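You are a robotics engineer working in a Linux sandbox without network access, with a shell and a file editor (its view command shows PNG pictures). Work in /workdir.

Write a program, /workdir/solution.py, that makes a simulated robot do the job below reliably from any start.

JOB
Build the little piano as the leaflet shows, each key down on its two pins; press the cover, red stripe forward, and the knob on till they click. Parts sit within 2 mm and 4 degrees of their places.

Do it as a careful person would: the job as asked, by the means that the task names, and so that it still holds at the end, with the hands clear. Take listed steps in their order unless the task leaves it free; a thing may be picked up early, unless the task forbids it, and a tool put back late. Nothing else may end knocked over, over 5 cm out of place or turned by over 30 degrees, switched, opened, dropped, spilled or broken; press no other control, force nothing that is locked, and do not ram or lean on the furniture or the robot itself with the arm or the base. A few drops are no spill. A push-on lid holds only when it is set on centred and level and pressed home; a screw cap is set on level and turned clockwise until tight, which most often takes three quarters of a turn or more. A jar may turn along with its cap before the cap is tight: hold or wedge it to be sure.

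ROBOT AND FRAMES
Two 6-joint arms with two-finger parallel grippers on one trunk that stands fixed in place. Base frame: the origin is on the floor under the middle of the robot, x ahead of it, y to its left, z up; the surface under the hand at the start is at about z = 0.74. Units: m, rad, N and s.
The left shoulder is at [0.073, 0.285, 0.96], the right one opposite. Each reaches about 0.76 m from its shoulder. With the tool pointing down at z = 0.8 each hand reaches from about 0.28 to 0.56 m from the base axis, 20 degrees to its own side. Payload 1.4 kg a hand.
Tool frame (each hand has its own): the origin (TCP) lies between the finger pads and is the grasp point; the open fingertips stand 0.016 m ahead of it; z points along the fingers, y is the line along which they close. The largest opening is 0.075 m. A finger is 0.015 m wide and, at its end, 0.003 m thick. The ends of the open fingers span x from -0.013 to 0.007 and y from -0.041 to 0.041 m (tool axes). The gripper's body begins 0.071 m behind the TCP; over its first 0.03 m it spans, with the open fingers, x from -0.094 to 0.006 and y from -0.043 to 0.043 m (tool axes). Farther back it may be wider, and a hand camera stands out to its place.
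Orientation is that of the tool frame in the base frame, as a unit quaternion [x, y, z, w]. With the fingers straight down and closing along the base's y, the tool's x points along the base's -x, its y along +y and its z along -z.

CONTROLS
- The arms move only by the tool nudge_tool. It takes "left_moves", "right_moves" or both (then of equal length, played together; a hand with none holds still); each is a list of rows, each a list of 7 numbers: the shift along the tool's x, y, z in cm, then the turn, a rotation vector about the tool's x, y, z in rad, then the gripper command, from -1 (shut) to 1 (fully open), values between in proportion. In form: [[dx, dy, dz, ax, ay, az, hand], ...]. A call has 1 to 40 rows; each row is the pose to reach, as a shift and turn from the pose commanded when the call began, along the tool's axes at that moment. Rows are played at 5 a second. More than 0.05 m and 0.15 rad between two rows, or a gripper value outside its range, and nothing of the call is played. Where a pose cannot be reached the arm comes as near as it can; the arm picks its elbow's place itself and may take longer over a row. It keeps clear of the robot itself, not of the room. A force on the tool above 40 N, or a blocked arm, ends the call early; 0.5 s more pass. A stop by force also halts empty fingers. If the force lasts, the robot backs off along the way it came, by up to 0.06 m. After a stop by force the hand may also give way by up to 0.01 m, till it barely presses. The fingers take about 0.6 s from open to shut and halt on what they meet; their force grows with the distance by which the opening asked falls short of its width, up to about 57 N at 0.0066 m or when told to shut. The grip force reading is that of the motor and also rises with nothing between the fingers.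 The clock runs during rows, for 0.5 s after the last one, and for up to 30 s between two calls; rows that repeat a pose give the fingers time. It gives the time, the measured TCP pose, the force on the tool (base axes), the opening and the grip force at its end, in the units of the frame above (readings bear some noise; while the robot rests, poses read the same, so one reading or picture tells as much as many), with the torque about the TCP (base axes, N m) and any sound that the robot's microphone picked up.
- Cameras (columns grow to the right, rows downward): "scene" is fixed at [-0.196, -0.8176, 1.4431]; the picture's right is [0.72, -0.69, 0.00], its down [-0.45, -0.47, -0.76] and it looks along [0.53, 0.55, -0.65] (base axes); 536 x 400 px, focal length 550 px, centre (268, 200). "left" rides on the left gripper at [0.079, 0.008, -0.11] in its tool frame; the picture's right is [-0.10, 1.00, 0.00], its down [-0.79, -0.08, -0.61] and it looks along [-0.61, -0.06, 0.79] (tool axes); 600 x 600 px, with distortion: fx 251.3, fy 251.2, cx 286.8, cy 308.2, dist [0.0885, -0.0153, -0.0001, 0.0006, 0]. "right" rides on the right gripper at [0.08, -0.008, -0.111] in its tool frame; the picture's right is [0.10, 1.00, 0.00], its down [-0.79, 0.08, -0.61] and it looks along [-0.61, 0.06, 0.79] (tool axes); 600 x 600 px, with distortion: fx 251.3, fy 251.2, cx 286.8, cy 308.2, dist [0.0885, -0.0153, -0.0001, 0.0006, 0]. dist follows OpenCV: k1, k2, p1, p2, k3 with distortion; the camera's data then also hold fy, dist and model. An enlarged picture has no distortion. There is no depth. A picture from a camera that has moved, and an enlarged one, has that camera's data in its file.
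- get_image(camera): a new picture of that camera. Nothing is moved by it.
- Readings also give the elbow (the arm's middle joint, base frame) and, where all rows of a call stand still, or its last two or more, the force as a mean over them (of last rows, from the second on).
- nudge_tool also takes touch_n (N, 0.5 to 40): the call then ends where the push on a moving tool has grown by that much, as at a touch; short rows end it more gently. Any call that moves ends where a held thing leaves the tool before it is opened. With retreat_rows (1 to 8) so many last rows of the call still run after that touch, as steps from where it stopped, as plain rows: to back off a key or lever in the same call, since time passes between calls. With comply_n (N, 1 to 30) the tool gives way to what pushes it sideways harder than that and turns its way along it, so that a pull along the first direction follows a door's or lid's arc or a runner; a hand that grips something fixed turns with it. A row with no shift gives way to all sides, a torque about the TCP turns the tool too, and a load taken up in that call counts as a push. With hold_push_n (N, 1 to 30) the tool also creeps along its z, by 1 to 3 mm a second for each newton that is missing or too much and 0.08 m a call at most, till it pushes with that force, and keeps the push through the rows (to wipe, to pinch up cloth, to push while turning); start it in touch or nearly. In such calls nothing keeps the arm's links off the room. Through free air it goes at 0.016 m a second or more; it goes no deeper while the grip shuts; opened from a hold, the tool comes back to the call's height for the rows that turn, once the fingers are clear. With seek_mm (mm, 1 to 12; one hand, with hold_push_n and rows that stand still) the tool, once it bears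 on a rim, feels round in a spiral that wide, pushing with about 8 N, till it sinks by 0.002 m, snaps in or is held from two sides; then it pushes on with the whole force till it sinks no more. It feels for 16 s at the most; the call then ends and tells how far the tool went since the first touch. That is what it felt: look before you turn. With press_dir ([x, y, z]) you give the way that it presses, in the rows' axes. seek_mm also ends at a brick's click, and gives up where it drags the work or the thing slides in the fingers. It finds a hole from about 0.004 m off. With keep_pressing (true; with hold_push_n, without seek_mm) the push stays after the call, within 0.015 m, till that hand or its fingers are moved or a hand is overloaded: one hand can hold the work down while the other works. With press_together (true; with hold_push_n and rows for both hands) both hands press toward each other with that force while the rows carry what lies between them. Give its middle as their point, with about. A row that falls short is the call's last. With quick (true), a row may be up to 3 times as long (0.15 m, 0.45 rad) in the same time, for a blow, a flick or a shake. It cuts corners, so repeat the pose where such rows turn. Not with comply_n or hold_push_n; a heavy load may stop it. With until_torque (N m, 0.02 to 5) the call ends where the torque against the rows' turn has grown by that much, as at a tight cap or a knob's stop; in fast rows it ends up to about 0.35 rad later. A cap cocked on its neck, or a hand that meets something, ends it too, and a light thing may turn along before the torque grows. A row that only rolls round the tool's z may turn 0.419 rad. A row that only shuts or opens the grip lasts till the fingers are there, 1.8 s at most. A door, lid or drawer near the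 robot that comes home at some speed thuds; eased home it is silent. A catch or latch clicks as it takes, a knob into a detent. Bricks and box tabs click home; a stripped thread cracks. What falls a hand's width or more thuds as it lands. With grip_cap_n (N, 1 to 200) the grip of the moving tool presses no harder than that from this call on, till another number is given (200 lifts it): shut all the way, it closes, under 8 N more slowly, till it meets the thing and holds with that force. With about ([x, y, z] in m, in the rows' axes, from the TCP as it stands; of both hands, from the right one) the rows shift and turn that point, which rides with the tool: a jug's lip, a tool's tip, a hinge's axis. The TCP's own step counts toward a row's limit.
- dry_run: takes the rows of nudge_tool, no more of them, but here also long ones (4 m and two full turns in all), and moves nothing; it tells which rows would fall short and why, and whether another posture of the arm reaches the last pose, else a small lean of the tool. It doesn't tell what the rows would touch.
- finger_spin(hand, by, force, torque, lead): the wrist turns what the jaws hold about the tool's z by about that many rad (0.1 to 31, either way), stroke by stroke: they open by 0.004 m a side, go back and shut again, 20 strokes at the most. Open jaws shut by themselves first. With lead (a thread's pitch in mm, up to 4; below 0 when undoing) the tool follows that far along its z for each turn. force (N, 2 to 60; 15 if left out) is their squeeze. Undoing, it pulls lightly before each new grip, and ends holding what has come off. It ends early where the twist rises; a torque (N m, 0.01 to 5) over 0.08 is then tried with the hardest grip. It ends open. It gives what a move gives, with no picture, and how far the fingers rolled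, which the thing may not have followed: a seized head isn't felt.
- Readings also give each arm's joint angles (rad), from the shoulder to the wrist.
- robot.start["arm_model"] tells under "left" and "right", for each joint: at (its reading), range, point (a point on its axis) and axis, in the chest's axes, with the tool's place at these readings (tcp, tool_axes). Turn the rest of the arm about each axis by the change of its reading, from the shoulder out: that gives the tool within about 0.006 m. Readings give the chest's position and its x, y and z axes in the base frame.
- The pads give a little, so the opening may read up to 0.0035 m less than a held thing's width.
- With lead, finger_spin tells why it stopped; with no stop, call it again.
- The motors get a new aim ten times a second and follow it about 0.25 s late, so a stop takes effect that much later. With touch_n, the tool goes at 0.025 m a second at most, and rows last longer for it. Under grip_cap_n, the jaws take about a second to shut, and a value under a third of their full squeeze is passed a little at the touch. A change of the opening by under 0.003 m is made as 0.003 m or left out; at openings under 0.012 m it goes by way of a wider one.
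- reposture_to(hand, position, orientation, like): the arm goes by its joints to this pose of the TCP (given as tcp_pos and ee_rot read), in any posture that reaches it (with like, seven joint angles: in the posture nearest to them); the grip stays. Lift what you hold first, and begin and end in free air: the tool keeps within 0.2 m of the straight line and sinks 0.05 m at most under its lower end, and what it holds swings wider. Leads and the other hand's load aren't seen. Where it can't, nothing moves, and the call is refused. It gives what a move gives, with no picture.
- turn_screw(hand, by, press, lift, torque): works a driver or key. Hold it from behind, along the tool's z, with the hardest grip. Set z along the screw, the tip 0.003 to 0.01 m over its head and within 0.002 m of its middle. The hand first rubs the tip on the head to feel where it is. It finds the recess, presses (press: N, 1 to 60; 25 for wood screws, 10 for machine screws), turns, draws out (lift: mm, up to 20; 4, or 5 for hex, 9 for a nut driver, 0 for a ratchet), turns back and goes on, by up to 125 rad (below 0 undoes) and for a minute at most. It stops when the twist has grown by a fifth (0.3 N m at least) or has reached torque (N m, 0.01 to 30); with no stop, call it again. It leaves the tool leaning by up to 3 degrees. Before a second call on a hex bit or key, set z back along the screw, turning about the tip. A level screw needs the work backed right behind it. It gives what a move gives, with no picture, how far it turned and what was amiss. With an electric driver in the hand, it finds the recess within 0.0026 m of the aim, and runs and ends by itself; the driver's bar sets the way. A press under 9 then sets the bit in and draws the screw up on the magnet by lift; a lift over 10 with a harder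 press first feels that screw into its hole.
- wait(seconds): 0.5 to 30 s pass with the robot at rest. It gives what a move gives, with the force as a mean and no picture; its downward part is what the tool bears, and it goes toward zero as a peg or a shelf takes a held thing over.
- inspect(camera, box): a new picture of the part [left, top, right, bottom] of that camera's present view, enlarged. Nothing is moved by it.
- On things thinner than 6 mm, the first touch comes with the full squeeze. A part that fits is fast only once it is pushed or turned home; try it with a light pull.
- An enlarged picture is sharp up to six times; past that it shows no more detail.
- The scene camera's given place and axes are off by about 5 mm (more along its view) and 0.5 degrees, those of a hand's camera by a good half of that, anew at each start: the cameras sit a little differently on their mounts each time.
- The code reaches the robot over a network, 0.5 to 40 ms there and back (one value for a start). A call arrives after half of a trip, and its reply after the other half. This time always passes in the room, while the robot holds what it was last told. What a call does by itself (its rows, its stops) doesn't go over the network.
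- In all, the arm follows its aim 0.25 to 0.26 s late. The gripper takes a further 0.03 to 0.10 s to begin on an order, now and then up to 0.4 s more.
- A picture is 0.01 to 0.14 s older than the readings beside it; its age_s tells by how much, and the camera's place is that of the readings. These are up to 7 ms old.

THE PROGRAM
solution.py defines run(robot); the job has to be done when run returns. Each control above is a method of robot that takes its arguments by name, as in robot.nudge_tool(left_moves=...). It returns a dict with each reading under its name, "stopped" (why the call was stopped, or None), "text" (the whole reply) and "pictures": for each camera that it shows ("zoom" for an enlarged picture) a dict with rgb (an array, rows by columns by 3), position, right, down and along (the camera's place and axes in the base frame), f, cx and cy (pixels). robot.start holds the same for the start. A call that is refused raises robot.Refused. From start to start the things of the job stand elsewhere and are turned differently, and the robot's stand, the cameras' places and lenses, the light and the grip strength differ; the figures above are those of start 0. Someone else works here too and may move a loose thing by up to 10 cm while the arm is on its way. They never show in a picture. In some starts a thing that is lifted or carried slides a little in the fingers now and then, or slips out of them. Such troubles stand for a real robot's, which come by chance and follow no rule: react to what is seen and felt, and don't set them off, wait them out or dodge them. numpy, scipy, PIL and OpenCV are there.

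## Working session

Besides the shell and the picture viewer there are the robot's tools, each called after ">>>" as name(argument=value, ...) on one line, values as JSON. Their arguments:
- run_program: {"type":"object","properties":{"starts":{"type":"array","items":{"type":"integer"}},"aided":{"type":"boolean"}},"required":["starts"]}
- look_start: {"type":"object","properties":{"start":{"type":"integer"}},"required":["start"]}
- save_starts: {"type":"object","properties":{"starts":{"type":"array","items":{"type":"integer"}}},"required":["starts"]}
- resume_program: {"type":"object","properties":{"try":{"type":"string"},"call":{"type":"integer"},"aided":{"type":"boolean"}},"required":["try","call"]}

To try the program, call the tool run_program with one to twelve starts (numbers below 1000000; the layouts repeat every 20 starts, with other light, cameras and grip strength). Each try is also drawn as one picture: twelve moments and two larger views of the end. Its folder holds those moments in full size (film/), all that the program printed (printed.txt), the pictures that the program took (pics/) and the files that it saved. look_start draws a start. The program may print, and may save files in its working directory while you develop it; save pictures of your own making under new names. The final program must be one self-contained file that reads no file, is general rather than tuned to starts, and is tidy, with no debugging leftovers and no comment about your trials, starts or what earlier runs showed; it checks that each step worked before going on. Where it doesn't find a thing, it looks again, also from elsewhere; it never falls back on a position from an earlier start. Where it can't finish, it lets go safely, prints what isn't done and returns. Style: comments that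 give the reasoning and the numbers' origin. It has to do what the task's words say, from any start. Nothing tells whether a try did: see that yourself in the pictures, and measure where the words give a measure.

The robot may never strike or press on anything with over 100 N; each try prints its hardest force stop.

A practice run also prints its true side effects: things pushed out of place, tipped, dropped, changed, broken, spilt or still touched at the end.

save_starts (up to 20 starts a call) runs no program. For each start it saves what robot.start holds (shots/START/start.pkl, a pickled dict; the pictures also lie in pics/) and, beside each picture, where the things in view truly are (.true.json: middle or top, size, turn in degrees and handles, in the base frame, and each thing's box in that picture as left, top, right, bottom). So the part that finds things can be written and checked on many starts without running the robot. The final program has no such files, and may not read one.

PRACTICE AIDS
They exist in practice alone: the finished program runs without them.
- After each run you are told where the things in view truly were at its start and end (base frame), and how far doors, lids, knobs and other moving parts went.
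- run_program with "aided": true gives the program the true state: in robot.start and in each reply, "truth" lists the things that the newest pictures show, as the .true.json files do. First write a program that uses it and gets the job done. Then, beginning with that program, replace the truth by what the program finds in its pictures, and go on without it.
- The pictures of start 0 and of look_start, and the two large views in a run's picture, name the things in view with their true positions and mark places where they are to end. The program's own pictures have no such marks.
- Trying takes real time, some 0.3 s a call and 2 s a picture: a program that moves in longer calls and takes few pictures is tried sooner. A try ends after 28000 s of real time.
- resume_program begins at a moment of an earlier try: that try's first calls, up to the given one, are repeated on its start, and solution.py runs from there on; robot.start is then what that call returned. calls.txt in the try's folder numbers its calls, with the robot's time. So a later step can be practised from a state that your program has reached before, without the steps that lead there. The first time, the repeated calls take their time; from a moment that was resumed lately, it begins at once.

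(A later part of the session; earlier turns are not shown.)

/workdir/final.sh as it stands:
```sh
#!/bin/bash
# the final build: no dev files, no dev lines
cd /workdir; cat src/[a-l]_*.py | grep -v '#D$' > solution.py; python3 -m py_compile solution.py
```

```bash
cd /workdir; grep -v '^   land' runs/074_start300117/log.txt | cut -c1-220 | head -90
```

```text
 574 CHECKPOINT 654 cover
 593 hunt cover 5 [ 509.5 -142. ] 0.81 [ 530.3 -211.2  766.7   74.5  -56.6  -64.8]
 611 hunt cover 5 [ 520.3 -213.3  767.2] 0.88 [ 529.3 -207.9  765.3   73.9  -56.2  -64.9]
 615 located 0.93 [ 520.1 -209.5  763.9] [-4.2 99.7  6.6] ['0.93/0', '0.93/1', '0.79/179', '0.79/177']
 615 hold 3.65 right 0.00 [270.   0.  10.] [ -3.9 -14.3 -98.9] 20.35 42.35
 620    land [-0.6  0.7  0.5] [ 0.8 -2.8  3.3 -0.   0.7 -0.6] 476
 621    at hold [-1.2 -0.1 -0.4 -0.3  0.  -0. ] False
 623    gripped 17.80
 625 meeting 0.56 [array([ 33.9,  81. , -47.8]), array([-15.6, -45.3, -87.8])]
 642    at hold [ 1.   1.3 -1.3  0.1  0.4 -0.3] False
 645    taken 39.30 [2.0, 0.7, -0.2] [-0.9, 0.4, 2.6]
 653 set down [403.5 196.4 744.    0.    0.  180. ]
 655    clutter 0
 658    land [-1.4  1.7 -3.2] [ 2.3 -2.2 -3.7  3.8  0.1  1.7] 344
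 662 set down [427.5 232.4 744.    0.    0.  150. ]
 665    clutter 0
 667    land [-1.1  0.1 -1.2] [ 3.8 -4.4 -4.3  3.8 -2.9  3.8] 359
 671 pick cover left back1 pitch-20 slant0 cost1.4 room 20.00
 674    again 0.81 1.00 [ 3.1  1.6 -1.4 -0.7 -0.2 -1.7] 742.65
 675    land [1.  0.1 2.7] [ 2.6 -0.1 -3.8  2.3 -1.6  3.8] 456
 677    closer 0.81 [-0.3  0.6 -0.1 -0.   0.  -0.2]
 678    at pick [-0.2 -0.8  0.2]
 678    width 39.30 [ 12.3   0.   25.2 177.3  -0.   31.2]
 680 set down [432.5 272.4 744.    0.    0.  -60. ]
 684    clutter 0
 686    land [-2.1  0.5 -3.7] [ 1.4 -5.9 -4.9  3.7 -1.9  1.2] 306
 688 pick cover left back0 pitch20 slant0 cost1.4 room 20.00
 692    again 0.66 1.00 [-0.1  2.1 -5.8 -0.   1.  -0. ] 738.20
 693    land [ 1.4 -1.1  2.5] [ 1.6 -3.5 -1.3 -0.6  1.2  2.1] 329
 694    closer 0.61 [ 0.5 -1.   1.2  0.1 -0.2  0.1]
 695    at pick [-0.4  0.3  0. ]
 696    width 39.30 [-24.    0.   25.    0.  160.1   0. ]
 701    bed [84.4 80.3] [-2.8 -2.8 -0.3  0.2  0.2 -1. ]
 701    held [92.1 87.2] [ 85.3 438.8] [ 0.1 -0.3  0.  -0.6  0.4  0. ]
 701    hold [92.1 87.2] [ 85.3 438.8] [ 0.1 -0.3  0.  -0.6  0.4  0. ]
 701   holes [ 0.5  0.1 48.5  0.5  0.5 49.6]
 704    land [ 0.   0.5  0.5 -0.1  0.5 -1. ] [ 2.5 -5.8  3.  -5.3 -2.4  2. ] 459
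 706    bed [85.2 92.7] [ 0.6 -1.2  0.8 -0.2  0.5 -0.4]
 706    held [95.3 87.3] [ 78.  437.5] [-0.1 -0.1 -0.  -0.4 -0.  -0. ]
 706    hold [95.3 87.3] [ 78.  437.5] [-0.1 -0.1 -0.  -0.4 -0.  -0. ]
 706   holes [-2.1  0.2 12.  -2.1  1.4 12.4]
 709    land [ 0.6  0.6 -0.5  0.7  0.6 -0.7] [ 1.8 -6.6  3.2 -4.8 -2.9  1.5] 461
 712    land [-1.  -0.5  0.4 -1.2 -0.5 -0.3] [ 3.5 -7.7  5.8 -8.4 -4.2  2.3] 461
 715    land [-0.5 -0.   0.2 -0.3 -0.   1.5] [ 2.9 -2.5 -2.4 -2.  -1.9  2.9] 461
 717    land [-0.9  0.5 -1.1 -1.6  0.6 -3. ] [ 4.4 -7.3  2.5 -8.1 -4.8  2. ] 461
 719    bed [87.3 87.6] [ 1.  -1.2 -0.9  0.2 -0.3  0.3]
 719    held [94.1 87. ] [ 75.1 435. ] [ 0.  -0.1 -0.  -0.2 -0.  -0. ]
 719    hold [94.1 87. ] [ 75.1 435. ] [ 0.  -0.1 -0.  -0.2 -0.  -0. ]
 719   holes [-0.9  0.9 13.1 -0.9 -0.7  9.9]
 722    land [1.4 0.4 0.3 1.3 0.4 0.7] [ 3.3 -6.   1.  -5.4 -5.   0.2] 457
 724    land [-0.4  0.9  1.  -0.5  0.9  0.5] [ 2.8 -5.7  2.7 -9.8 -5.  -0.6] 457
 726    land [ 0.2 -0.6 -0.7  0.7 -0.6 -0. ] [ 3.2 -3.1 -3.6 -1.7 -5.7  1.2] 457
 729    land [ 0.2 -0.4 -0.5  0.2 -0.4  0.2] [ 2.8 -2.9 -4.8  0.4 -4.1  1.1] 457
 731    bed [84.6 90.5] [-0.7  0.6  0.4 -0.2  0.2 -0.2]
 731    held [95.3 87.8] [ 77.  440.7] [-0.  -0.  -0.  -0.1 -0.  -0. ]
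 731    hold [95.3 87.8] [ 77.  440.7] [-0.  -0.  -0.  -0.1 -0.  -0. ]
 731   holes [ 0.6 -1.  11.9  0.6 -0.2 13.4]
 734    land [ 0.7 -0.4  0.3  1.2 -0.4 -0.2] [ 3.1 -6.3  1.9 -3.5 -5.7  2.6] 459
 736    land [-0.9  1.2  0.8 -1.3  1.2  0.3] [ 3.3 -2.5 -3.5 -2.8 -6.9  1.3] 459
 739    land [-0.6 -1.2 -1.  -0.6 -1.2 -0.1] [ 3.5 -3.9 -2.7 -2.1 -3.5  2.5] 459
 741    land [ 1.2 -0.6  1.6  0.2 -0.6  2.2] [ 3.1 -3.8  1.4 -5.5 -1.8 -0.6] 459
 743    bed [85.6 86.1] [ 0.9 -0.5  0.   0.1 -0.2  0.2]
 743    held [94.2 88.4] [ 77.1 450. ] [-0.  -0.   0.  -0.1  0.  -0. ]
 743    hold [94.2 88.4] [ 77.1 450. ] [-0.  -0.   0.  -0.1  0.  -0. ]
 743   holes [ 0.1  2.1 14.8  0.1  0.4 14.6]
 746    land [-2.9  2.  -1.2 -1.7  2.  -3.6] [ 4.2 -5.4 -0.1 -9.1 -5.7  3.6] 457
 748    land [-0.8  0.8 -2.1 -0.9  0.8 -2.8] [ 4.1 -7.5 -1.7 -8.2 -5.9  3.3] 457
 751    land [ 1.6 -1.6  1.7  1.6 -1.6  3.1] [ 4.2 -5.5 -0.7 -5.6 -5.1  3.6] 457
 753    land [ 1.  -0.6  0.3  1.4 -0.6  1.5] [ 3.1 -4.9 -0.2 -3.6 -3.2  4.2] 457
 755    bed [87.4 85.9] [-0.  -0.2 -0.3  0.1 -0.1  0.1]
 755    held [93.5 88.1] [ 72.5 447.1] [-0. -0. -0. -0. -0. -0.]
 755    hold [93.5 88.1] [ 72.5 447.1] [-0. -0. -0. -0. -0. -0.]
 755   holes [ 0.8  1.4 13.8  0.8  1.5 14.5]
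 757    land [-0.7  0.   0.1 -0.8  0.  -0. ] [ 4.  -2.8 -4.  -1.5 -4.2  4.4] 456
 760    land [-0.2  1.5 -0.7 -0.   1.5 -0.8] [ 2.1 -3.6 -4.2 -3.3 -2.6  3.3] 456
 762    land [ 0.5 -1.3  0.9 -0.2 -1.3  1.3] [ 3.  -3.7 -1.5 -4.5 -2.1  2.1] 456
 764    land [-2.8  1.8 -2.1 -2.6  1.8 -4.3] [  3.6  -8.2   0.4 -11.2  -3.2   3.1] 456
 766    bed [85.2 87.3] [-0.2  0.3  0.1  0.  -0.   0.1]
 766    held [94.6 88.3] [ 71.9 443.1] [-0.  -0.  -0.  -0.1  0.  -0. ]
 766    hold [94.6 88.3] [ 71.9 443.1] [-0.  -0.  -0.  -0.1  0.  -0. ]
 766   holes [-1.6 -2.9 10.8 -1.6 -2.9  8.5]
 769    land [ 1.3 -0.7  1.7  1.5 -0.7  2.4] [ 4.  -4.2 -2.5 -6.5 -5.1  3.7] 455
 771    land [ 0.3  0.  -0.7  0.5  0.  -1.2] [ 4.3 -6.2 -0.8 -6.7 -6.7  4.3] 455
 773    bed [84.2 91.8] [-0.9  0.7  0.8 -0.2  0.4 -0.4]
 773    held [94.  87.4] [ 73.1 437.2] [-0. -0.  0. -0.  0. -0.]
 773    hold [94.  87.4] [ 73.1 437.2] [-0. -0.  0. -0.  0. -0.]
 773   holes [ 0.1 -1.3 11.1  0.1  0.3 12. ]
 775    land [ 0.9 -0.2  1.7  0.6 -0.2  2.2] [ 3.5 -5.2  1.7 -9.  -5.6  2.8] 458
 777    land [ 0.7 -0.2  1.   1.  -0.2  1.2] [ 3.2 -4.5  2.8 -9.3 -5.9  3.3] 458
 780    land [ 0.1  0.8 -2.3  0.1  0.8 -2.9] [  2.2  -9.1   5.6 -10.9  -5.5   2.6] 458
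```

View /workdir/runs/074_start300117/film.png

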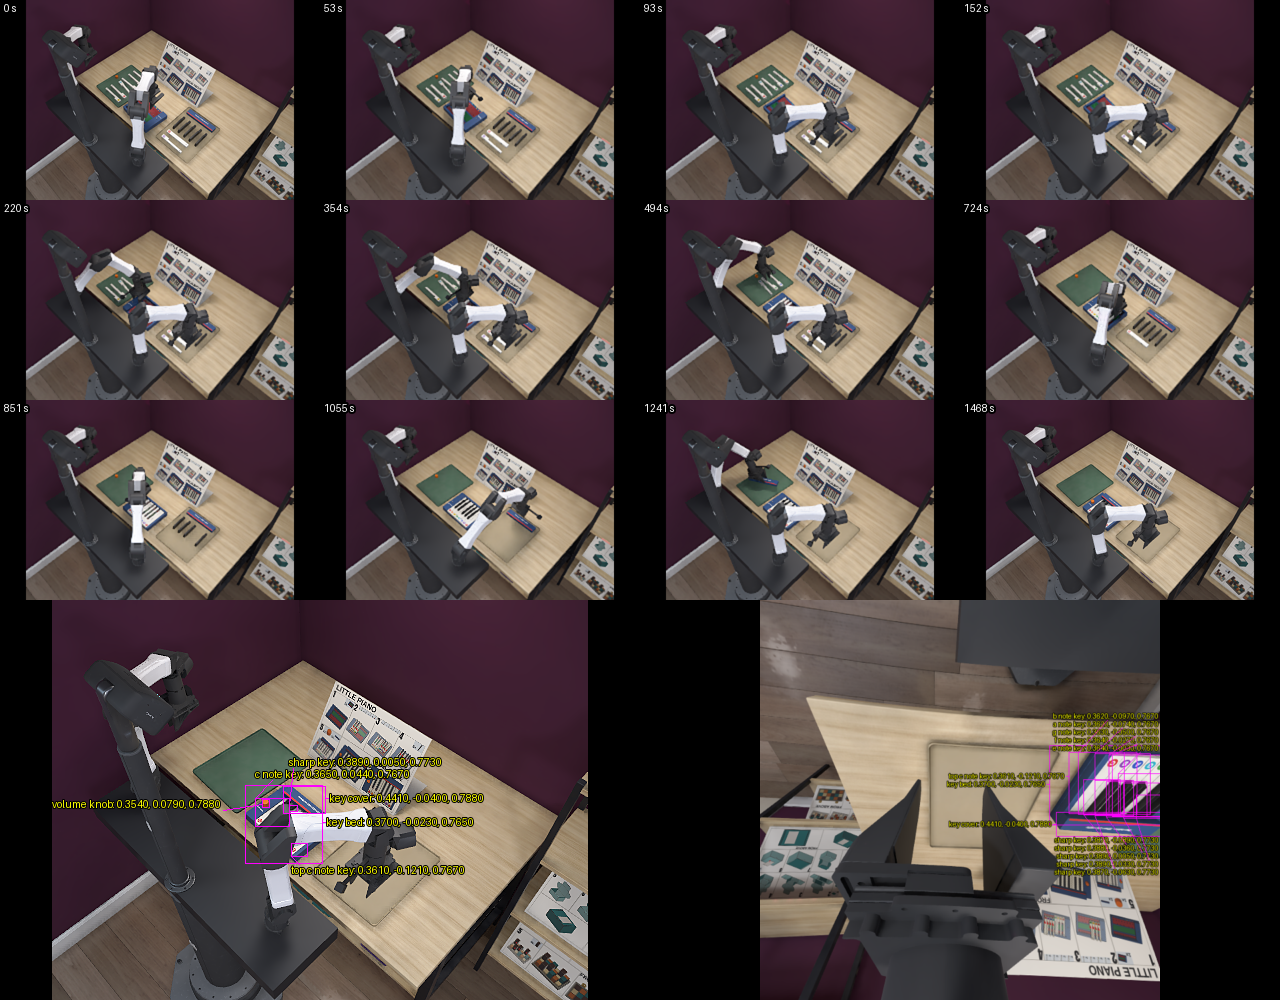

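```bash
cd /workdir; ./final.sh; python3 dev/unused.py; awk 'length>120' solution.py; grep -nE '#D|log\(|keep\(|pickle|open\(' solution.py; wc -l solution.py; md5sum solution.py; cp solution.py /tmp/final_075.py; sed -n 1,330p solution.py
```

```text
top unused run
undefined set()
140:    return np.log(rgb + 12) @ OPPONENT
910:        look = cv2.GaussianBlur(np.log(picture.colours(picture.pixels(points)).mean(2) + 12), (0, 0), 1.5)
950:        look = cv2.GaussianBlur(np.log(picture.rgb.mean(2) + 12), (0, 0), 2 * picture.scale, sigmaY=0.5 * picture.scale)
2368 solution.py
04bc055428baff9891ce28f4ba2fa0ad  solution.py
"""Builds the little piano: eight white keys, five sharps, the cover and the knob, in the leaflet's order.

The pins catch a hole within about 1.5 mm, while the arms' readings are several degrees off. So:

1. Both arms look at the key bed from six sides, which gives each joint's error (Bench.calibrate).
2. The parts are found on the trays by their outlines and labels (Bench.take_stock), and the bed
   is slid to face the robot where both arms reach it (Worker.place_bed).
3. Each part is gripped, then measured against the bed in one picture and moved until its holes
   are over their pins, and let down (Worker.fetch). A fingertip feels whether a key is down;
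   the cover and the knob are pressed till they click (Worker.seat_part).
4. A part that has been moved or has fallen is sought again and set upright (Builder.find_again).
"""

import math
from contextlib import suppress
from itertools import product, takewhile

import cv2
import numpy as np
from scipy.optimize import least_squares
from scipy.spatial import ConvexHull, cKDTree
from scipy.spatial.transform import Rotation

# ----------------------------------------------------------------------------------------
# Poses: 4 x 4 matrices, millimetres and radians
# ----------------------------------------------------------------------------------------

DEG = math.pi / 180


def pose(rotation=np.eye(3), position=(0, 0, 0)):
    T = np.eye(4)
    T[:3, :3], T[:3, 3] = rotation, position
    return T


def shift(x=0., y=0., z=0.):
    return pose(position=(x, y, z))


def turn(x=0., y=0., z=0.):
    return pose(cv2.Rodrigues(np.array([x, y, z], float))[0])


def twist(v):
    """The pose for a shift v[:3] and a rotation vector v[3:]."""
    return shift(*v[:3]) @ turn(*v[3:])


def untwist(T):
    return np.r_[T[:3, 3], Rotation.from_matrix(T[:3, :3]).as_rotvec()]


def inv(T):
    return pose(T[:3, :3].T, -T[:3, :3].T @ T[:3, 3])


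def apply(T, points):
    return np.asarray(points, float) @ T[:3, :3].T + T[:3, 3]


def unit(v):
    v = np.asarray(v, float)
    return v / np.maximum(np.linalg.norm(v, axis=-1, keepdims=True), 1e-12)


def flat(x, y, z, yaw):
    return shift(x, y, z) @ turn(z=yaw)


def yaw_of(T):
    return math.atan2(T[1, 0] - T[0, 1], T[0, 0] + T[1, 1])


def tilt_of(T):
    return math.acos(min(1., max(-1., T[2, 2])))


def wrap(angle):
    return (angle + math.pi) % (2 * math.pi) - math.pi


def blend(A, B, t):
    return A @ twist(t * untwist(inv(A) @ B))


# ----------------------------------------------------------------------------------------
# Pictures
# ----------------------------------------------------------------------------------------

class Picture:
    """One picture with its lens. Points are given in the camera's frame."""

    def __init__(self, data):
        self.rgb = np.ascontiguousarray(data["rgb"][..., :3]).astype(np.float32)
        self.size = np.array(self.rgb.shape[1::-1])
        self.focal = np.array([data["f"], data.get("fy", data["f"])])
        self.centre = np.array([data["cx"], data["cy"]]) - 0.5    # pixels count from their middles
        self.dist = data.get("dist")
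        self.scale = max(1., data["f"] / 251)       # its enlargement

    def pixels(self, points):
        depth = np.maximum(points[..., 2], 1e-3)
        x, y = np.clip(points[..., 0] / depth, -2, 2), np.clip(points[..., 1] / depth, -2, 2)
        if self.dist is not None:
            k1, k2, p1, p2, k3 = self.dist
            r2 = np.minimum(x * x + y * y, 4)
            k = 1 + r2 * (k1 + r2 * (k2 + r2 * k3))
            x, y = (x * k + 2 * p1 * x * y + p2 * (r2 + 2 * x * x),
                    y * k + p1 * (r2 + 2 * y * y) + 2 * p2 * x * y)
        return np.stack([x, y], -1) * self.focal + self.centre

    def inside(self, pixels, margin):
        return ((pixels > margin) & (pixels < self.size - 1 - margin)).all(-1)

    def colours(self, pixels):
        pixels = pixels.astype(np.float32)
        return cv2.remap(self.rgb, pixels[..., 0], pixels[..., 1], cv2.INTER_LINEAR,
                         borderMode=cv2.BORDER_REPLICATE)


# ----------------------------------------------------------------------------------------
# Finding the pose of a known shape from its edges
# ----------------------------------------------------------------------------------------

# The things' usual colours in the hand cameras. Only the steps between them are looked for,
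# so the light may differ. FLOOR is whatever a thing lies on, and is read from the picture.
COLOURS = np.array([
    (0, 0, 0), (52, 78, 125), (140, 42, 46), (52, 115, 62), (215, 213, 205), (36, 34, 33),
    (205, 105, 45), (200, 62, 62), (40, 40, 40), (40, 38, 36), (40, 38, 36),
    (175, 72, 70), (198, 127, 82), (214, 190, 75), (88, 143, 92), (82, 156, 168), (74, 93, 166),
    (126, 78, 161)], float)
FLOOR, BLUE, FELT, BOARD, WHITE, BLACK, ORANGE, STRIPE, GRIPPER, CAP, GLOSS, NOTE = range(12)
SIDE_SHADE = 0.6            # upright faces get about this share of the light
# Brightness and two colour differences; brightness counts half, since shadows change it too.
OPPONENT = np.array([[0.29, 0.29, 0.29], [0.71, -0.71, 0], [0.41, 0.41, -0.82]]).T


def tone(rgb):
    return np.log(rgb + 12) @ OPPONENT


def tint(rgb):
    """The colour differences alone, in which a lamp's white reflection does not show."""
    return rgb @ (OPPONENT * [0, 0.025, 0.025])


def box(x0, x1, y0, y1, z0, z1):
    return np.array([(x, y, z) for x in (x0, x1) for y in (y0, y1) for z in (z0, z1)], float)


def drum(x, y, radius, z0, z1, sides=12):
    """An upright prism whose sides touch the circle."""
    angles, r = np.arange(sides) * 2 * math.pi / sides, radius / math.cos(math.pi / sides)
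    return np.array([(x + r * math.cos(a), y + r * math.sin(a), z) for a in angles for z in (z0, z1)])


class Shape:
    """A thing made of convex solids, with points spread along their edges."""

    def __init__(self, step):
        self.step, self.solids, self.edges = step, [], np.zeros((0, 10))

    def add(self, corners, colour, rounded=0., edges="all"):
        """Adds the hull of corners, grown by rounded. edges: "all", "top" or "none"."""
        hull = ConvexHull(corners)
        normals = [hull.equations[:, :3]]
        top = corners[:, 2].max() - 1e-6
        rows = [self.edges]
        for i, neighbours in enumerate(hull.neighbors):
            for k, j in enumerate(neighbours):
                n1, n2 = hull.equations[i, :3], hull.equations[j, :3]
                if j < i or n1 @ n2 > 0.9999:
                    continue
                a, b = corners[np.delete(hull.simplices[i], k)]
                if rounded:
                    normals.append([unit(n1 + n2)])
                if edges == "all" or edges == "top" and min(a[2], b[2]) > top:
                    length = np.linalg.norm(b - a)      # short edges tell much, so they get more points
                    count = max(1, round(length / self.step), min(10, round(2 * length / self.step)))
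                    rows.append([[*(a + (b - a) * t), *unit(b - a), *unit(n1 + n2), rounded]
                                 for t in (np.arange(count) + 0.5) / count])
        normals = np.unique(np.vstack(normals).round(6), axis=0)
        paints = 2 * colour + ((normals[:, 2] < 0.5) & (not rounded) & (edges == "all"))
        reach = (corners @ normals.T).max(0) + rounded
        self.solids.append((corners + rounded * np.sign(corners - corners.mean(0)), normals, reach, paints))
        self.edges = np.vstack(rows)
        return self

    @property
    def corners(self):
        return np.vstack([solid[0] for solid in self.solids])


def merged(body):
    """One shape for the search, from a list of (shape, shift)."""
    whole = Shape(1.)
    whole.solids = [(corners + P[:3, 3], normals, reach + normals @ P[:3, 3], paints)
                    for shape, P in body for corners, normals, reach, paints in shape.solids]
    return whole


def cast(scene, points):
    """Depth and paint of what the camera sees towards each point; scene: (shape, pose) pairs."""
    rays = points / points[:, 2:]
    u, v = rays[:, 0].copy(), rays[:, 1].copy()
    depth, paint = np.full(len(rays), 1e9), np.full(len(rays), 2 * FLOOR)
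    for shape, T in scene:
        eye = inv(T)[:3, 3]
        for corners, normals, reach, paints in shape.solids:
            c = apply(T, corners)
            if c[:, 2].max() < 1:
                continue
            i = np.arange(len(rays))
            if c[:, 2].min() > 1:
                c = c[:, :2] / c[:, 2:]
                low, high = c.min(0), c.max(0)
                i = i[(u > low[0]) & (u < high[0]) & (v > low[1]) & (v < high[1])]
                if not len(i):
                    continue
            slope = rays[i] @ (T[:3, :3] @ normals.T) + 1e-12
            t = (reach - normals @ eye) / slope
            entries = np.where(slope < 0, t, -1e9)
            entry = entries.max(1)
            hit = (entry < np.where(slope > 0, t, 1e9).min(1)) & (entry > 0) & (entry < depth[i])
            depth[i[hit]], paint[i[hit]] = entry[hit], paints[entries[hit].argmax(1)]
    return depth, paint


class EdgeMatch:
    """Where the edges that a body should show lie in one picture.

    body is a list of (shape, pose in the body) and T its pose in the camera; others are the
    things around it. Each edge is looked for up to reach pixels to either side.

    For each edge point that is found, offsets tells how many pixels it lies off, and rows how that
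    changes as the body moves. For each one that ought to show, facing tells how much it looks
    along the body's x and y, and found whether it was.
    """

    def __init__(self, picture, body, T, others, reach):
        placed = [(shape, T @ P) for shape, P in body]
        X, along, out, radius = (np.vstack(column) for column in zip(*[
            (apply(P, s.edges[:, :3]), s.edges[:, 3:6] @ P[:3, :3].T, s.edges[:, 6:9] @ P[:3, :3].T,
             s.edges[:, 9:]) for s, P in placed]))
        across = unit(np.cross(along, X))
        across *= np.where((across * out).sum(1) < 0, -1, 1)[:, None]
        X = X + radius * across             # the outline of a rounded edge
        i = np.flatnonzero((X[:, 2] > 25) & picture.inside(picture.pixels(X), 8))

        # An edge counts if nothing hides it and each of its sides shows one paint for 3 pixels.
        pixel = X[i, 2:] / picture.focal[0]
        near, far = np.maximum(1.2 * pixel, 0.4) * across[i], np.maximum(3 * pixel, 0.8) * across[i]
        depth, paint = cast(placed + others, np.vstack([X[i] + d for d in (0, -near, near, -far, far)]))
        paint = paint.reshape(5, -1)
        clean = ((depth[:len(i)] > X[i, 2] - 1.5 - 2 * radius[i, 0]) & (paint[1] != paint[2])
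                 & (paint[1] == paint[3]) & (paint[2] == paint[4]))
        i, inner, outer = i[clean], paint[1, clean], paint[2, clean]
        self.rows, self.offsets = np.zeros((0, 6)), np.zeros(0)
        self.facing, self.found = np.zeros((0, 2)), np.zeros(0, bool)
        if len(i) < 3:
            return
        X, along, across = X[i], along[i], across[i]
        at = picture.pixels(X)
        tangent = picture.pixels(X + along) - at
        normal = unit(tangent[:, ::-1] * [-1, 1])
        gain = ((picture.pixels(X + 0.2 * across) - at) * normal).sum(1) / 0.2      # pixels per mm
        normal, gain = normal * np.sign(gain)[:, None], np.abs(gain)
        tangent = unit(tangent) * np.clip(0.4 * np.linalg.norm(tangent, axis=1), 0.5, 2)[:, None]
        steps = np.arange(-int(reach) - 5., int(reach) + 6)
        line = at[:, None] + normal[:, None] * steps[:, None]
        profile = sum(picture.colours(line + k * tangent[:, None]) for k in (-2, -1, 0, 1, 2)) / 5

        tones, t = tone(np.stack([COLOURS, SIDE_SHADE * COLOURS], 1).reshape(-1, 3)), tone(profile)
        wanted = tones[inner] - tones[outer]
        glossy = np.isin([inner // 2, outer // 2], (GLOSS, CAP))
        on_floor = outer == 2 * FLOOR
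        if on_floor.any():
            floor = t[:, -2:].mean(1)
            floor[np.linalg.norm(tones[inner] - floor, axis=1) < 0.3] = np.median(floor[on_floor], axis=0)
            wanted[on_floor] = (tones[inner] - floor)[on_floor]
            # A sharp's faces mirror lamps and floor and may be of any grey: its outline is where
            # the floor's colour ends.
            outline = on_floor & glossy[0]
            unlike = np.linalg.norm((t - floor[:, None])[outline], axis=2, keepdims=True)
            t[outline], wanted[outline] = np.tanh(unlike / 0.4) * [0.4, 0, 0], (0.4, 0, 0)
        contrast = np.linalg.norm(wanted, axis=1)

        seen = (t[:, :-4] + t[:, 1:-3] - t[:, 3:-1] - t[:, 4:]) / 2
        strength = (seen * unit(wanted)[:, None]).sum(2)
        # Any step will do at its other edges, but they lie so close that the search has to be narrow.
        shiny = (glossy.all(0) | np.isin([inner, outer], (2 * GLOSS, 2 * CAP)).any(0)) & ~on_floor
        strength[shiny] = np.linalg.norm(seen[shiny], axis=2)
        contrast[shiny] = 0.7 * (reach < 3.5 * picture.scale ** 0.7)
        peak = (strength[:, 3:-3] >= strength[:, 2:-4]) & (strength[:, 3:-3] >= strength[:, 4:-2])
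        likeness = np.maximum(strength / (np.linalg.norm(seen, axis=2) + 1e-6), 0)
        merit = (np.minimum(strength / (0.5 * contrast[:, None] + 1e-6), 1) * likeness ** 2)[:, 3:-3] * peak
        best = (merit * (1 - 0.4 * (steps[5:-5] / (reach + 1)) ** 2)).argmax(1)
        n = np.arange(len(i))
        usable = contrast > 0.3
        found = usable & (merit[n, best] > 0.3)
        # A fold may not show at all, nor a key's shaded or mirroring side against a tray.
        faint = (inner // 2 == outer // 2) | glossy.all(0) | np.isin(inner, (2 * WHITE + 1, 2 * GLOSS + 1))
        usable &= found | ~faint

        # To a fraction of a pixel: the middle of the slope between the two colours.
        window = profile[n[:, None], best[:, None] + np.arange(2, 9)]
        level = (window * (window[:, :2].sum(1) - window[:, -2:].sum(1))[:, None]).sum(2)
        slope = np.maximum(level[:, :-1] - level[:, 1:], 0) ** 2
        offsets = steps[5:-5][best] + slope @ np.arange(-2.5, 3) / (slope.sum(1) + 1e-9)

        points, across = apply(inv(T), X), across @ T[:3, :3]
        self.rows = (gain[:, None] * np.hstack([across, np.cross(points, across)]))[found]
        self.offsets, self.facing, self.found = offsets[found], unit(across[usable, :2]) ** 2, found[usable]


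class Fit:
    """The pose in the camera at which a body's edges fit the pictures best.

    guess is where it is thought to be; spread tells how well (mm along and rad about the body's
    axes, at the point pivot). The search narrows by the steps of reaches, given in pixels of
    the plain view.
    """

    def __init__(self, pictures, body, guess, spread, others, reaches, pivot=(0, 0, 0), start=None):
        centre = shift(*pivot)
        body = [(shape, inv(centre) @ P) for shape, P in body]
        prior = np.diag(1 / np.array(spread, float) ** 2)
        guess = guess @ centre
        T = guess if start is None else start @ centre
```

```bash
cd /workdir; cat src/d_things.py | grep -v '#D$'; cat src/f_look.py | grep -v '#D$'
```

```text
# ----------------------------------------------------------------------------------------
# The things. Their measures were taken from close-ups with the hand cameras.
# ----------------------------------------------------------------------------------------

TABLE = 740.
LEVEL = TABLE + 4           # of the trays' floors, and of the bed on its feet
RIM = 7.                    # how far a tray's rim reaches up into a key that is wedged on it


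def bed_shape():
    """The origin lies on its underside, below the middle of the key row; y points to the rear."""
    bed = Shape(4.)
    for block in ((-139.8, -95, -90.8, 92, 0, 35), (95, 107.8, -90.8, 92, 0, 35),       # cheeks
                  (-131, 103, 80, 92, 0, 35), (-131, 103, -90.8, 87, 0, 14)):           # back wall, floor
        bed.add(box(*(np.array(block) + [2, -2] * 3)), BLUE, rounded=2.)
    bed.add(box(-94, 94, -76, -18, 13, 15.3), FELT, edges="top")
    bed.add(box(-94, 94, 52, 75, 13, 15.3), FELT, edges="top")
    bed.add(box(-94, 94, -8, 40, 13, 14.5), BOARD, edges="top")
    for k in range(8):
        bed.add(drum((k - 3.5) * 23.5, -83, 4, 13, 14.1, 8), NOTE + k % 7, edges="top")
    return bed


def finger_shape(side):
    """A finger with its pad at y = 0; side is 1 or -1. Levels: z, far x, pad's y, back's y."""
    levels = [np.array([(x, side * y, z) for x in (far, 6) for y in (pad, back)])
              for z, far, pad, back in ((16, -4.4, 0, 2.8), (8.7, -11.7, 0, 4.2), (-10.8, -28.3, 0.6, 7.6),
                                        (-40, -49.6, 2, 19.8), (-60, -62, 2, 28))]
    finger = Shape(1.)
    for i in range(4):
        finger.add(np.vstack(levels[i:i + 2]), GRIPPER, edges="all" if i < 3 else "none")
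    return finger


FINGERS = finger_shape(1), finger_shape(-1)
PALM = (Shape(1.).add(box(-94, 7, -66, 66, -85, -59), GRIPPER, edges="none")
        .add(box(-94, 13, -45, 45, -200, -85), GRIPPER, edges="none"))


def gripper(opening):
    return [(FINGERS[0], shift(y=opening / 2)), (FINGERS[1], shift(y=-opening / 2)), (PALM, np.eye(4))]


PITCH = 23.5                # of the white keys. C to E share their rear width by fifths, F to B by sevenths.
HEAD_X = (np.arange(8) - 3.5) * PITCH
FIFTH, SEVENTH = 3 * PITCH / 5, 4 * PITCH / 7
TAIL_X = np.r_[-4 * PITCH + FIFTH * np.array([0.5, 2.5, 4.5]),
               -PITCH + SEVENTH * np.array([0.5, 2.5, 4.5, 6.5]), HEAD_X[7]]
TAIL_WIDTH = np.array([FIFTH] * 3 + [SEVENTH] * 4 + [PITCH])
SHARP_X = np.r_[-4 * PITCH + FIFTH * np.array([1.5, 3.5]), -PITCH + SEVENTH * np.array([1.5, 3.5, 5.5])]


KEY_LEVEL, KEY_HEIGHT, CHEEK_TOP = 15.3, 16., 35.       # the keys rest on felt
REAR_PIN, FRONT_PIN, SHARP_PIN = 64., -60., -26.        # the pins' y
LABEL_Y = -74.2
REAR_TIP, FRONT_TIP, PEG_TIP, SHAFT_TIP = 36., 26.7, 44., 46.


class Part:
    """A kind of loose part. Its frame has the origin on its underside, and y toward the rear.

    holes: x and y of each hole, and how far its pin stands above the part's seat.
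    hold: the point between the fingertips when it is gripped; width: its width there.
    beside: the top of what lies under the fingers at its seat, in the bed's frame.
    """

    def __init__(self, name, shape, holes, hold, width, beside):
        self.name, self.shape, self.hold, self.width, self.beside = name, shape, np.array(hold, float), width, beside
        self.holes, self.pins = np.array(holes) * [1, 1, 0], np.array(holes)[:, 2]
        self.body = [(shape, np.eye(4))]
        self.low, self.high = shape.corners.min(0), shape.corners.max(0)
        self.middle, self.size = (self.low + self.high) / 2, self.high - self.low
        self.round = len(holes) == 1
        self.long_axis, self.short_axis = np.eye(3)[[0, 1] if self.size[0] > 100 else [1, 0]]
        self.heading = math.atan2(self.long_axis[1], self.long_axis[0])
        self.outline = np.array([(x, y, 0) for x in np.linspace(self.low[0], self.high[0], 2 + int(self.size[0] / 15))
                                 for y in np.linspace(self.low[1], self.high[1], 2 + int(self.size[1] / 15))])


def white_key(k, name):
    """The origin lies on the tail's middle line. Neighbours are 1.1 mm apart."""
    head, tail, x = (PITCH - 1.1) / 2, (TAIL_WIDTH[k] - 1.1) / 2, HEAD_X[k] - TAIL_X[k]
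    top = KEY_HEIGHT
    shape = Shape(2.5).add(box(x - head, x + head, -88, -40.3, 0, top), WHITE)
    shape.add(box(-tail, tail, -41, 77, 0, top), WHITE)
    shape.add(drum(x, LABEL_Y, 8, top - 1, top + 0.05, 16), NOTE + k % 7, edges="top")
    shape.add(drum(0, REAR_PIN, 2.15, top - 1, top + 0.05, 8), BLACK, edges="top")
    holes = [(0, REAR_PIN, REAR_TIP - KEY_LEVEL), (x, FRONT_PIN, FRONT_TIP - KEY_LEVEL)]
    # C, F and top C go in beside a cheek or a tail, which leaves no room for a finger: they are
    # held near the top, so that the pins have hold of them before they are let go.
    beside = {0: CHEEK_TOP, 3: KEY_LEVEL + top, 7: CHEEK_TOP}.get(k, KEY_LEVEL)
    return Part(name, shape, holes, (0, 5, 9.5 if beside > KEY_LEVEL else 5), 2 * tail, beside)


def sharp_key():
    cap = np.vstack([box(-6, 6, -38.9, 46.8, 16, 16)[::2], box(-4.65, 4.65, -33.6, 46.8, 27.6, 27.6)[::2]])
    shape = Shape(2.).add(box(-6.1, 6.1, -39, 76.8, 0, KEY_HEIGHT), GLOSS).add(cap, CAP)
    shape.add(drum(0, REAR_PIN, 2.3, KEY_HEIGHT - 1, KEY_HEIGHT + 0.05, 20), BLACK, edges="top")
    holes = [(0, REAR_PIN, REAR_TIP - KEY_LEVEL), (0, SHARP_PIN, FRONT_TIP - KEY_LEVEL)]
    return Part("sharp", shape, holes, (0, 14, 10), 12., KEY_LEVEL + KEY_HEIGHT)


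def key_cover():
    shape = Shape(3.).add(box(-108.5, 108.5, -19.7, 19.7, 0, 20.3), BLUE)
    shape.add(box(-104.8, 104.8, -19.3, -13.3, 19, 20.35), STRIPE, edges="top")
    holes = [(x, 0, PEG_TIP - CHEEK_TOP) for x in (-101.5, 101.5)]
    return Part("cover", shape, holes, (0, 0, 10), 40., KEY_LEVEL + 27.5)


def volume_knob():
    rings = np.vstack([drum(0, 0, 11.75, 0, 0, 20)[::2], drum(0, 0, 11., 16.9, 16.9, 20)[::2]])
    return Part("knob", Shape(1.5).add(rings, ORANGE), [(0, 0, SHAFT_TIP - CHEEK_TOP)], (0, 0, 6), 22.5, CHEEK_TOP)


BED, BED_MIDDLE = bed_shape(), np.array([-16., 0, 0])
BED_OUTLINE = np.array([(x, y, 0) for x in np.linspace(-140, 108, 18) for y in np.linspace(-91, 92, 14)])
WHITES = [white_key(k, name) for k, name in enumerate(["C", "D", "E", "F", "G", "A", "B", "top C"])]
SHARP, COVER, KNOB = sharp_key(), key_cover(), volume_knob()
PUSH_FITS = COVER, KNOB
SHARP_PROFILE = np.array([(0, -39, 0), (0, -39, 16), (0, -33.6, 27.6), (0, 46.8, 27.6), (0, 76.8, 16)])
# The leaflet's order: each part with its seat in the bed's frame.
STEPS = ([(key, shift(x, 0, KEY_LEVEL)) for key, x in zip(WHITES, TAIL_X)]
         + [(SHARP, shift(x, 0, KEY_LEVEL)) for x in SHARP_X]
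         + [(COVER, shift(-0.3, 72, CHEEK_TOP)), (KNOB, shift(-117.5, -17.3, CHEEK_TOP))])


# ----------------------------------------------------------------------------------------
# Looking
# ----------------------------------------------------------------------------------------

WIDE, NARROW = (12, 8, 5, 3, 2), (5, 3, 2)      # search widths of a fit, in pixels
GOOD, FAIR = 0.55, 0.4                          # true fits meet well over half of their edges
WHITE_BAR = Pattern(Shape(9.).add(box(-8, 8, -88, 77, 0, 16), WHITE), 3., 45, math.pi)
DARK_BAR = Shape(9.).add(box(-7, 7, -39, 77, 0, 24), BLACK)
PATTERNS = [(WHITE_BAR, WHITES), (Pattern(COVER.shape, 4., 60), [COVER]), (Pattern(KNOB.shape, 3., 1), [KNOB]),
            (Pattern(DARK_BAR, 3., 36, math.pi, look=tint), [SHARP]), (Pattern(DARK_BAR, 3., 36, math.pi), [SHARP])]


def reversed_pose(part, T):
    return T @ shift(*part.middle) @ turn(z=math.pi) @ shift(*-part.middle)


def covers(shape, T, point, margin):
    """Whether point lies over the outline of shape at T, grown by margin."""
    local = apply(inv(T), point)[..., :2]
    return ((local > shape.corners.min(0)[:2] - margin) & (local < shape.corners.max(0)[:2] + margin)).all(-1)


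def hue(rgb):
    red_green, yellow_blue = rgb @ OPPONENT[:, 1:]
    return math.atan2(yellow_blue, red_green)


class Sighting:
    """A loose part that was seen. lead tells by how much it fitted better than the other way round."""

    def __init__(self, part, T, score):
        self.part, self.pose, self.score, self.lead, self.views = part, T, score, 1., 1
        self.refused = -math.inf            # the hand's clearance from the robot's body in a pick that fell short
        self.rim, self.prised = 0., 0       # the contrast of a tray's rim under it; how often it was prised off that

    @property
    def middle(self):
        return apply(self.pose, self.part.middle)

    @property
    def outline(self):
        """Points all over the floor that it covers."""
        return apply(self.pose, self.part.outline)[:, :2]

    @property
    def ends(self):
        return apply(self.pose, self.part.middle + np.outer([-0.45, 0.45], self.part.long_axis * self.part.size))


class View:
    """What a hand camera shows from where it stands. Poses are in the base frame."""

    def __init__(self, arm):
        self.arm, self.camera, self.picture = arm, arm.camera, arm.picture()
        self.hand = [(shape, inv(arm.mount) @ P) for shape, P in gripper(arm.width)]

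    def blockers(self, others):
        return self.hand + [(shape, inv(self.camera) @ P) for shape, P in others]

    def pixels(self, points):
        return self.picture.pixels(apply(inv(self.camera), points))

    def shows(self, points):
        local = apply(inv(self.camera), points)
        return (self.picture.inside(self.pixels(points), 6) & (local[:, 2] > 25)
                & (cast(self.hand, local)[0] > local[:, 2]))

    def close_up(self, points, margin=14):
        """An enlarged picture of the part of the view that holds points."""
        pixels = np.clip(self.pixels(points), 0, 600)
        half = np.clip(np.ptp(pixels, axis=0).max() / 2 + margin, 50, 220)
        middle = np.clip((pixels.min(0) + pixels.max(0)) / 2, half, 600 - half)
        return self.arm.enlarged(np.r_[middle - half, middle + half])

    def fit(self, body, guess, spread, others=(), reaches=WIDE, starts=(np.eye(4),), pivot=(0, 0, 0), pictures=None):
        """The best of the fits that begin at guess moved by each of starts."""
        others, guess = self.blockers(others), inv(self.camera) @ guess
        best = None
        for start in starts:
            fit = Fit(pictures or [self.picture], body, guess, spread, others, reaches, pivot, guess @ start)
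            if best is None or fit.score > best.score:
                best = fit
            if best.score > 0.85:
                break
        best.seen, best.pose = best.pose, self.camera @ best.pose
        return best

    def search(self, pattern, point, radius, count, least, others=()):
        return [T for _, T in pattern.search(self.picture, self.camera, self.blockers(others),
                                             np.array([*point[:2], LEVEL]), radius, count, least)]

    def find_bed(self, body, point, radius, others=()):
        """The best fit of the bed, with what is on it, among the likely places near point."""
        starts = [shift(x) for x in (0, -10, 10)]
        places = self.search(Pattern(merged(body), 4., 48), point, radius, 2, 0.35, others)
        fits = [self.fit(body, T, [20, 20, 15, .08, .08, .1], others, (16, *WIDE), starts) for T in places]
        return max((fit for fit in fits if fit.score > GOOD), key=lambda fit: fit.score, default=None)

    def read_label(self, T):
        """The white keys that may lie along the bar found at T, by their label, with their poses."""
        x, y = np.meshgrid(np.arange(-24., 25), np.arange(-110., 111))
        strip = self.picture.colours(self.pixels(apply(T, np.dstack([x, y + WHITE_BAR.middle[1], KEY_HEIGHT + 0 * x]))))
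        r = np.hypot(*np.ogrid[-11:12, -11:12])
        disc, around = r < 7.5, (r > 8.5) & (r < 11)
        response = cv2.filter2D(strip.min(2), -1, around / around.sum() - disc / disc.sum())
        at = np.unravel_index(np.where((np.abs(y) > 40) & (np.abs(x) < 12), response, -999)[11:-11].argmax(),
                              (len(y) - 22, x.shape[1]))
        patch = strip[at[0]:at[0] + 23, at[1] - 11:at[1] + 12]
        colour = np.median(patch[disc & (r > 4.5)], axis=0) / (np.percentile(patch[r > 8.5], 80, axis=0) + 1)
        note = np.argmin([abs(wrap(hue(colour) - hue(c / COLOURS[WHITE]))) for c in COLOURS[NOTE:]])
        along = y[at[0] + 11, 0]
        label = T @ flat(x[0, at[1]], along + WHITE_BAR.middle[1], 0, math.pi * (along > 0))
        return [(key, label @ shift(-key.holes[1, 0], -LABEL_Y)) for key in WHITES[note::7]]

    def fit_lying(self, part, guess, others=(), slides=(0,), pictures=None, reaches=WIDE):
        """Fits a part that lies about flat. A sharp's edges tell little of its height and tilt."""
        height, tilt = (2, 0.012) if part is SHARP else (3, 0.025)
        spread = np.r_[8 + 12 * part.long_axis[:2], height, tilt, tilt, 1e-3 if part.round else 0.08]
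        starts = [shift(*slide * part.long_axis) for slide in slides]
        fit = self.fit(part.body, guess, spread, others, reaches, starts, part.middle, pictures)
        return Sighting(part, fit.pose, fit.score)

    def hole_darkness(self, picture, T, size=1.):
        """How much darker than all around it a face is at T (log of brightness).

        A key's hole, or one of size times its width, gives 0.15 or more, a plain face less than 0.05.
        """
        x, y = np.meshgrid(np.arange(-9, 9.1, 0.5), np.arange(-12, 12.1, 0.5))
        points = apply(inv(self.camera) @ T, size * np.dstack([x, y, 0 * x]))
        look = cv2.GaussianBlur(np.log(picture.colours(picture.pixels(points)).mean(2) + 12), (0, 0), 1.5)
        ring = [(round(7 * math.cos(a)), round(7 * math.sin(a))) for a in np.arange(8) * 45 * DEG]
        around = np.min([np.roll(look, step, (0, 1)) for step in ring], axis=0)
        return max(0., (around - look)[(np.abs(x) < 2.6) & (np.abs(y) < 4.1)].max())

    def rim_steps(self, part, T, reach):
        """The colour steps along a key at T, around its rear hole, up to reach to its left and right."""
        x, y = np.meshgrid(np.arange(part.width / 2 + 2.5, reach), REAR_PIN + np.arange(-12, 7, 0.5))
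        steps = []
        for side in (-1, 1):
            points = apply(T, np.dstack([side * x, y, RIM + 0 * x]))
            look = tone(self.picture.colours(self.pixels(points)))
            clear = cv2.erode(self.shows(points.reshape(-1, 3)).reshape(x.shape).astype(np.uint8), np.ones((9, 5)))
            steps.append(((look[6:] - look[:-6]) * clear[3:-3, :, None]).sum(1) / (clear[3:-3].sum(1)[:, None] + 1))
        return steps

    def rim_contrast(self, part, T):
        """How clearly one line runs in under a key's rear hole and out on its other side."""
        left, right = self.rim_steps(part, T, 30)
        return math.sqrt(max(0., *((left * np.roll(right, k, 0)).sum(1).max() for k in range(-4, 5))))

    def clutter(self, spot):
        """Points within 10 mm of spot that differ in colour from the floor. Shadows differ by less than 0.1."""
        low, high = spot.part.low - 10, spot.part.high + 10
        points = apply(spot.pose, list(product(np.arange(low[0], high[0], 3), np.arange(low[1], high[1], 3), [0])))
        held = [(Shape(9.).add(box(*np.c_[low + 6, high - 6].ravel()), WHITE), P) for _, P in self.arm.load]
        unhidden = cast(self.blockers(held), apply(inv(self.camera), points))[1] == 2 * FLOOR
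        points = points[self.shows(points) & unhidden]
        if not len(points):
            return []
        colours = tone(self.picture.colours(self.pixels(points)[None]))[0, :, 1:]
        return list(points[np.linalg.norm(colours - np.median(colours, axis=0), axis=1) > 0.12, :2])

    def likely_slips(self, picture, T, pivot, most_swing):
        """Moves of a sharp at T that put its crosswise edges on steps in the picture; the best first.

        Its long edges are no guide, since those of the slots behind it look just like them.
        """
        T = inv(self.camera) @ T
        edges = SHARP_PROFILE[cast([(SHARP.shape, T)], apply(T, SHARP_PROFILE))[0] > apply(T, SHARP_PROFILE)[:, 2] - 1]
        look = cv2.GaussianBlur(np.log(picture.rgb.mean(2) + 12), (0, 0), 2 * picture.scale, sigmaY=0.5 * picture.scale)
        steps = np.tanh(np.abs(np.gradient(look, axis=0)) * picture.scale / 0.15)
        slides = np.stack(np.meshgrid(0, np.arange(-14, 14, 0.3), np.arange(-8, 8, 0.4)), -1).reshape(-1, 3)
        merits, moves = [], []
        for angle in np.arange(-most_swing, most_swing + 0.005, 0.01):
            swing = shift(*pivot) @ turn(x=angle) @ shift(*-pivot)
            pixels = picture.pixels(apply(T, apply(swing, edges) + slides[:, None])).astype(np.float32)
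            merit = cv2.remap(steps, pixels[..., 0], pixels[..., 1], cv2.INTER_LINEAR).sum(1)
            merit = merit - 0.03 * np.abs(slides[:, 2])
            merits.append(merit.max())
            moves.append(shift(*slides[merit.argmax()]) @ swing)
        return [moves[i] for i in np.argsort(merits)[::-1] if merits[i] == max(merits[max(0, i - 2):i + 3])]

    def examine(self, part, guess, others, slides):
        """Fits a part in a close-up. A sharp is tried both ways round; its hole shows its rear."""
        pictures = [self.close_up(apply(guess, part.shape.corners))]
        ways = [guess, reversed_pose(part, guess)] if part is SHARP else [guess]
        tried = [self.fit_lying(part, T, others, slides, pictures, (8, 6, 4, 3, 2)) for T in ways]
        seen = tried[0]
        if part is SHARP:
            merits = [self.hole_darkness(pictures[0], way.pose @ shift(0, REAR_PIN, KEY_HEIGHT)) + 0.3 * way.score
                      for way in tried]
            seen = tried[np.argmax(merits)]
            seen.lead = np.ptp(merits)
        return seen

    def loose_parts(self, point, radius, wanted, others):
        """Sightings of the wanted parts that lie wholly in view within radius of point."""
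        found, failed = [], []
        for pattern, parts in PATTERNS:
            if not any(part in wanted for part in parts):
                continue
            for T in self.search(pattern, point, radius, 9 if parts[0] in (SHARP, WHITES[0]) else 3, 0.45, others):
                middle = apply(T, pattern.middle)
                if (any(covers(seen.part.shape, seen.pose, middle, 2) for seen in found)
                        or any(np.linalg.norm(middle - place) < 8 for place in failed)):
                    continue
                if parts is WHITES:
                    tried = [self.fit_lying(key, P, others) for key, P in self.read_label(T)]
                elif parts[0] is COVER:     # seen aslant, it seems shifted
                    tried = [self.fit_lying(COVER, P @ shift(y=dy), others, (0, -12, 12))
                             for P in (T, reversed_pose(COVER, T)) for dy in (0, -15, 15)]
                elif parts[0] is KNOB:
                    tried = [self.examine(KNOB, T, others, (0,))]
                elif self.shows(Sighting(SHARP, T, 0).ends).all():
                    tried = [self.examine(SHARP, T, others, (0, -10, 10))]
                else:
                    continue
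                seen = max(tried, key=lambda seen: seen.score)
                if seen.score > GOOD and self.shows(seen.ends).all():
                    if not any(covers(other.part.shape, other.pose, seen.middle, 2) for other in found):
                        found.append(seen)
                elif parts[0] is SHARP:
                    failed.append(middle)
        return found
```

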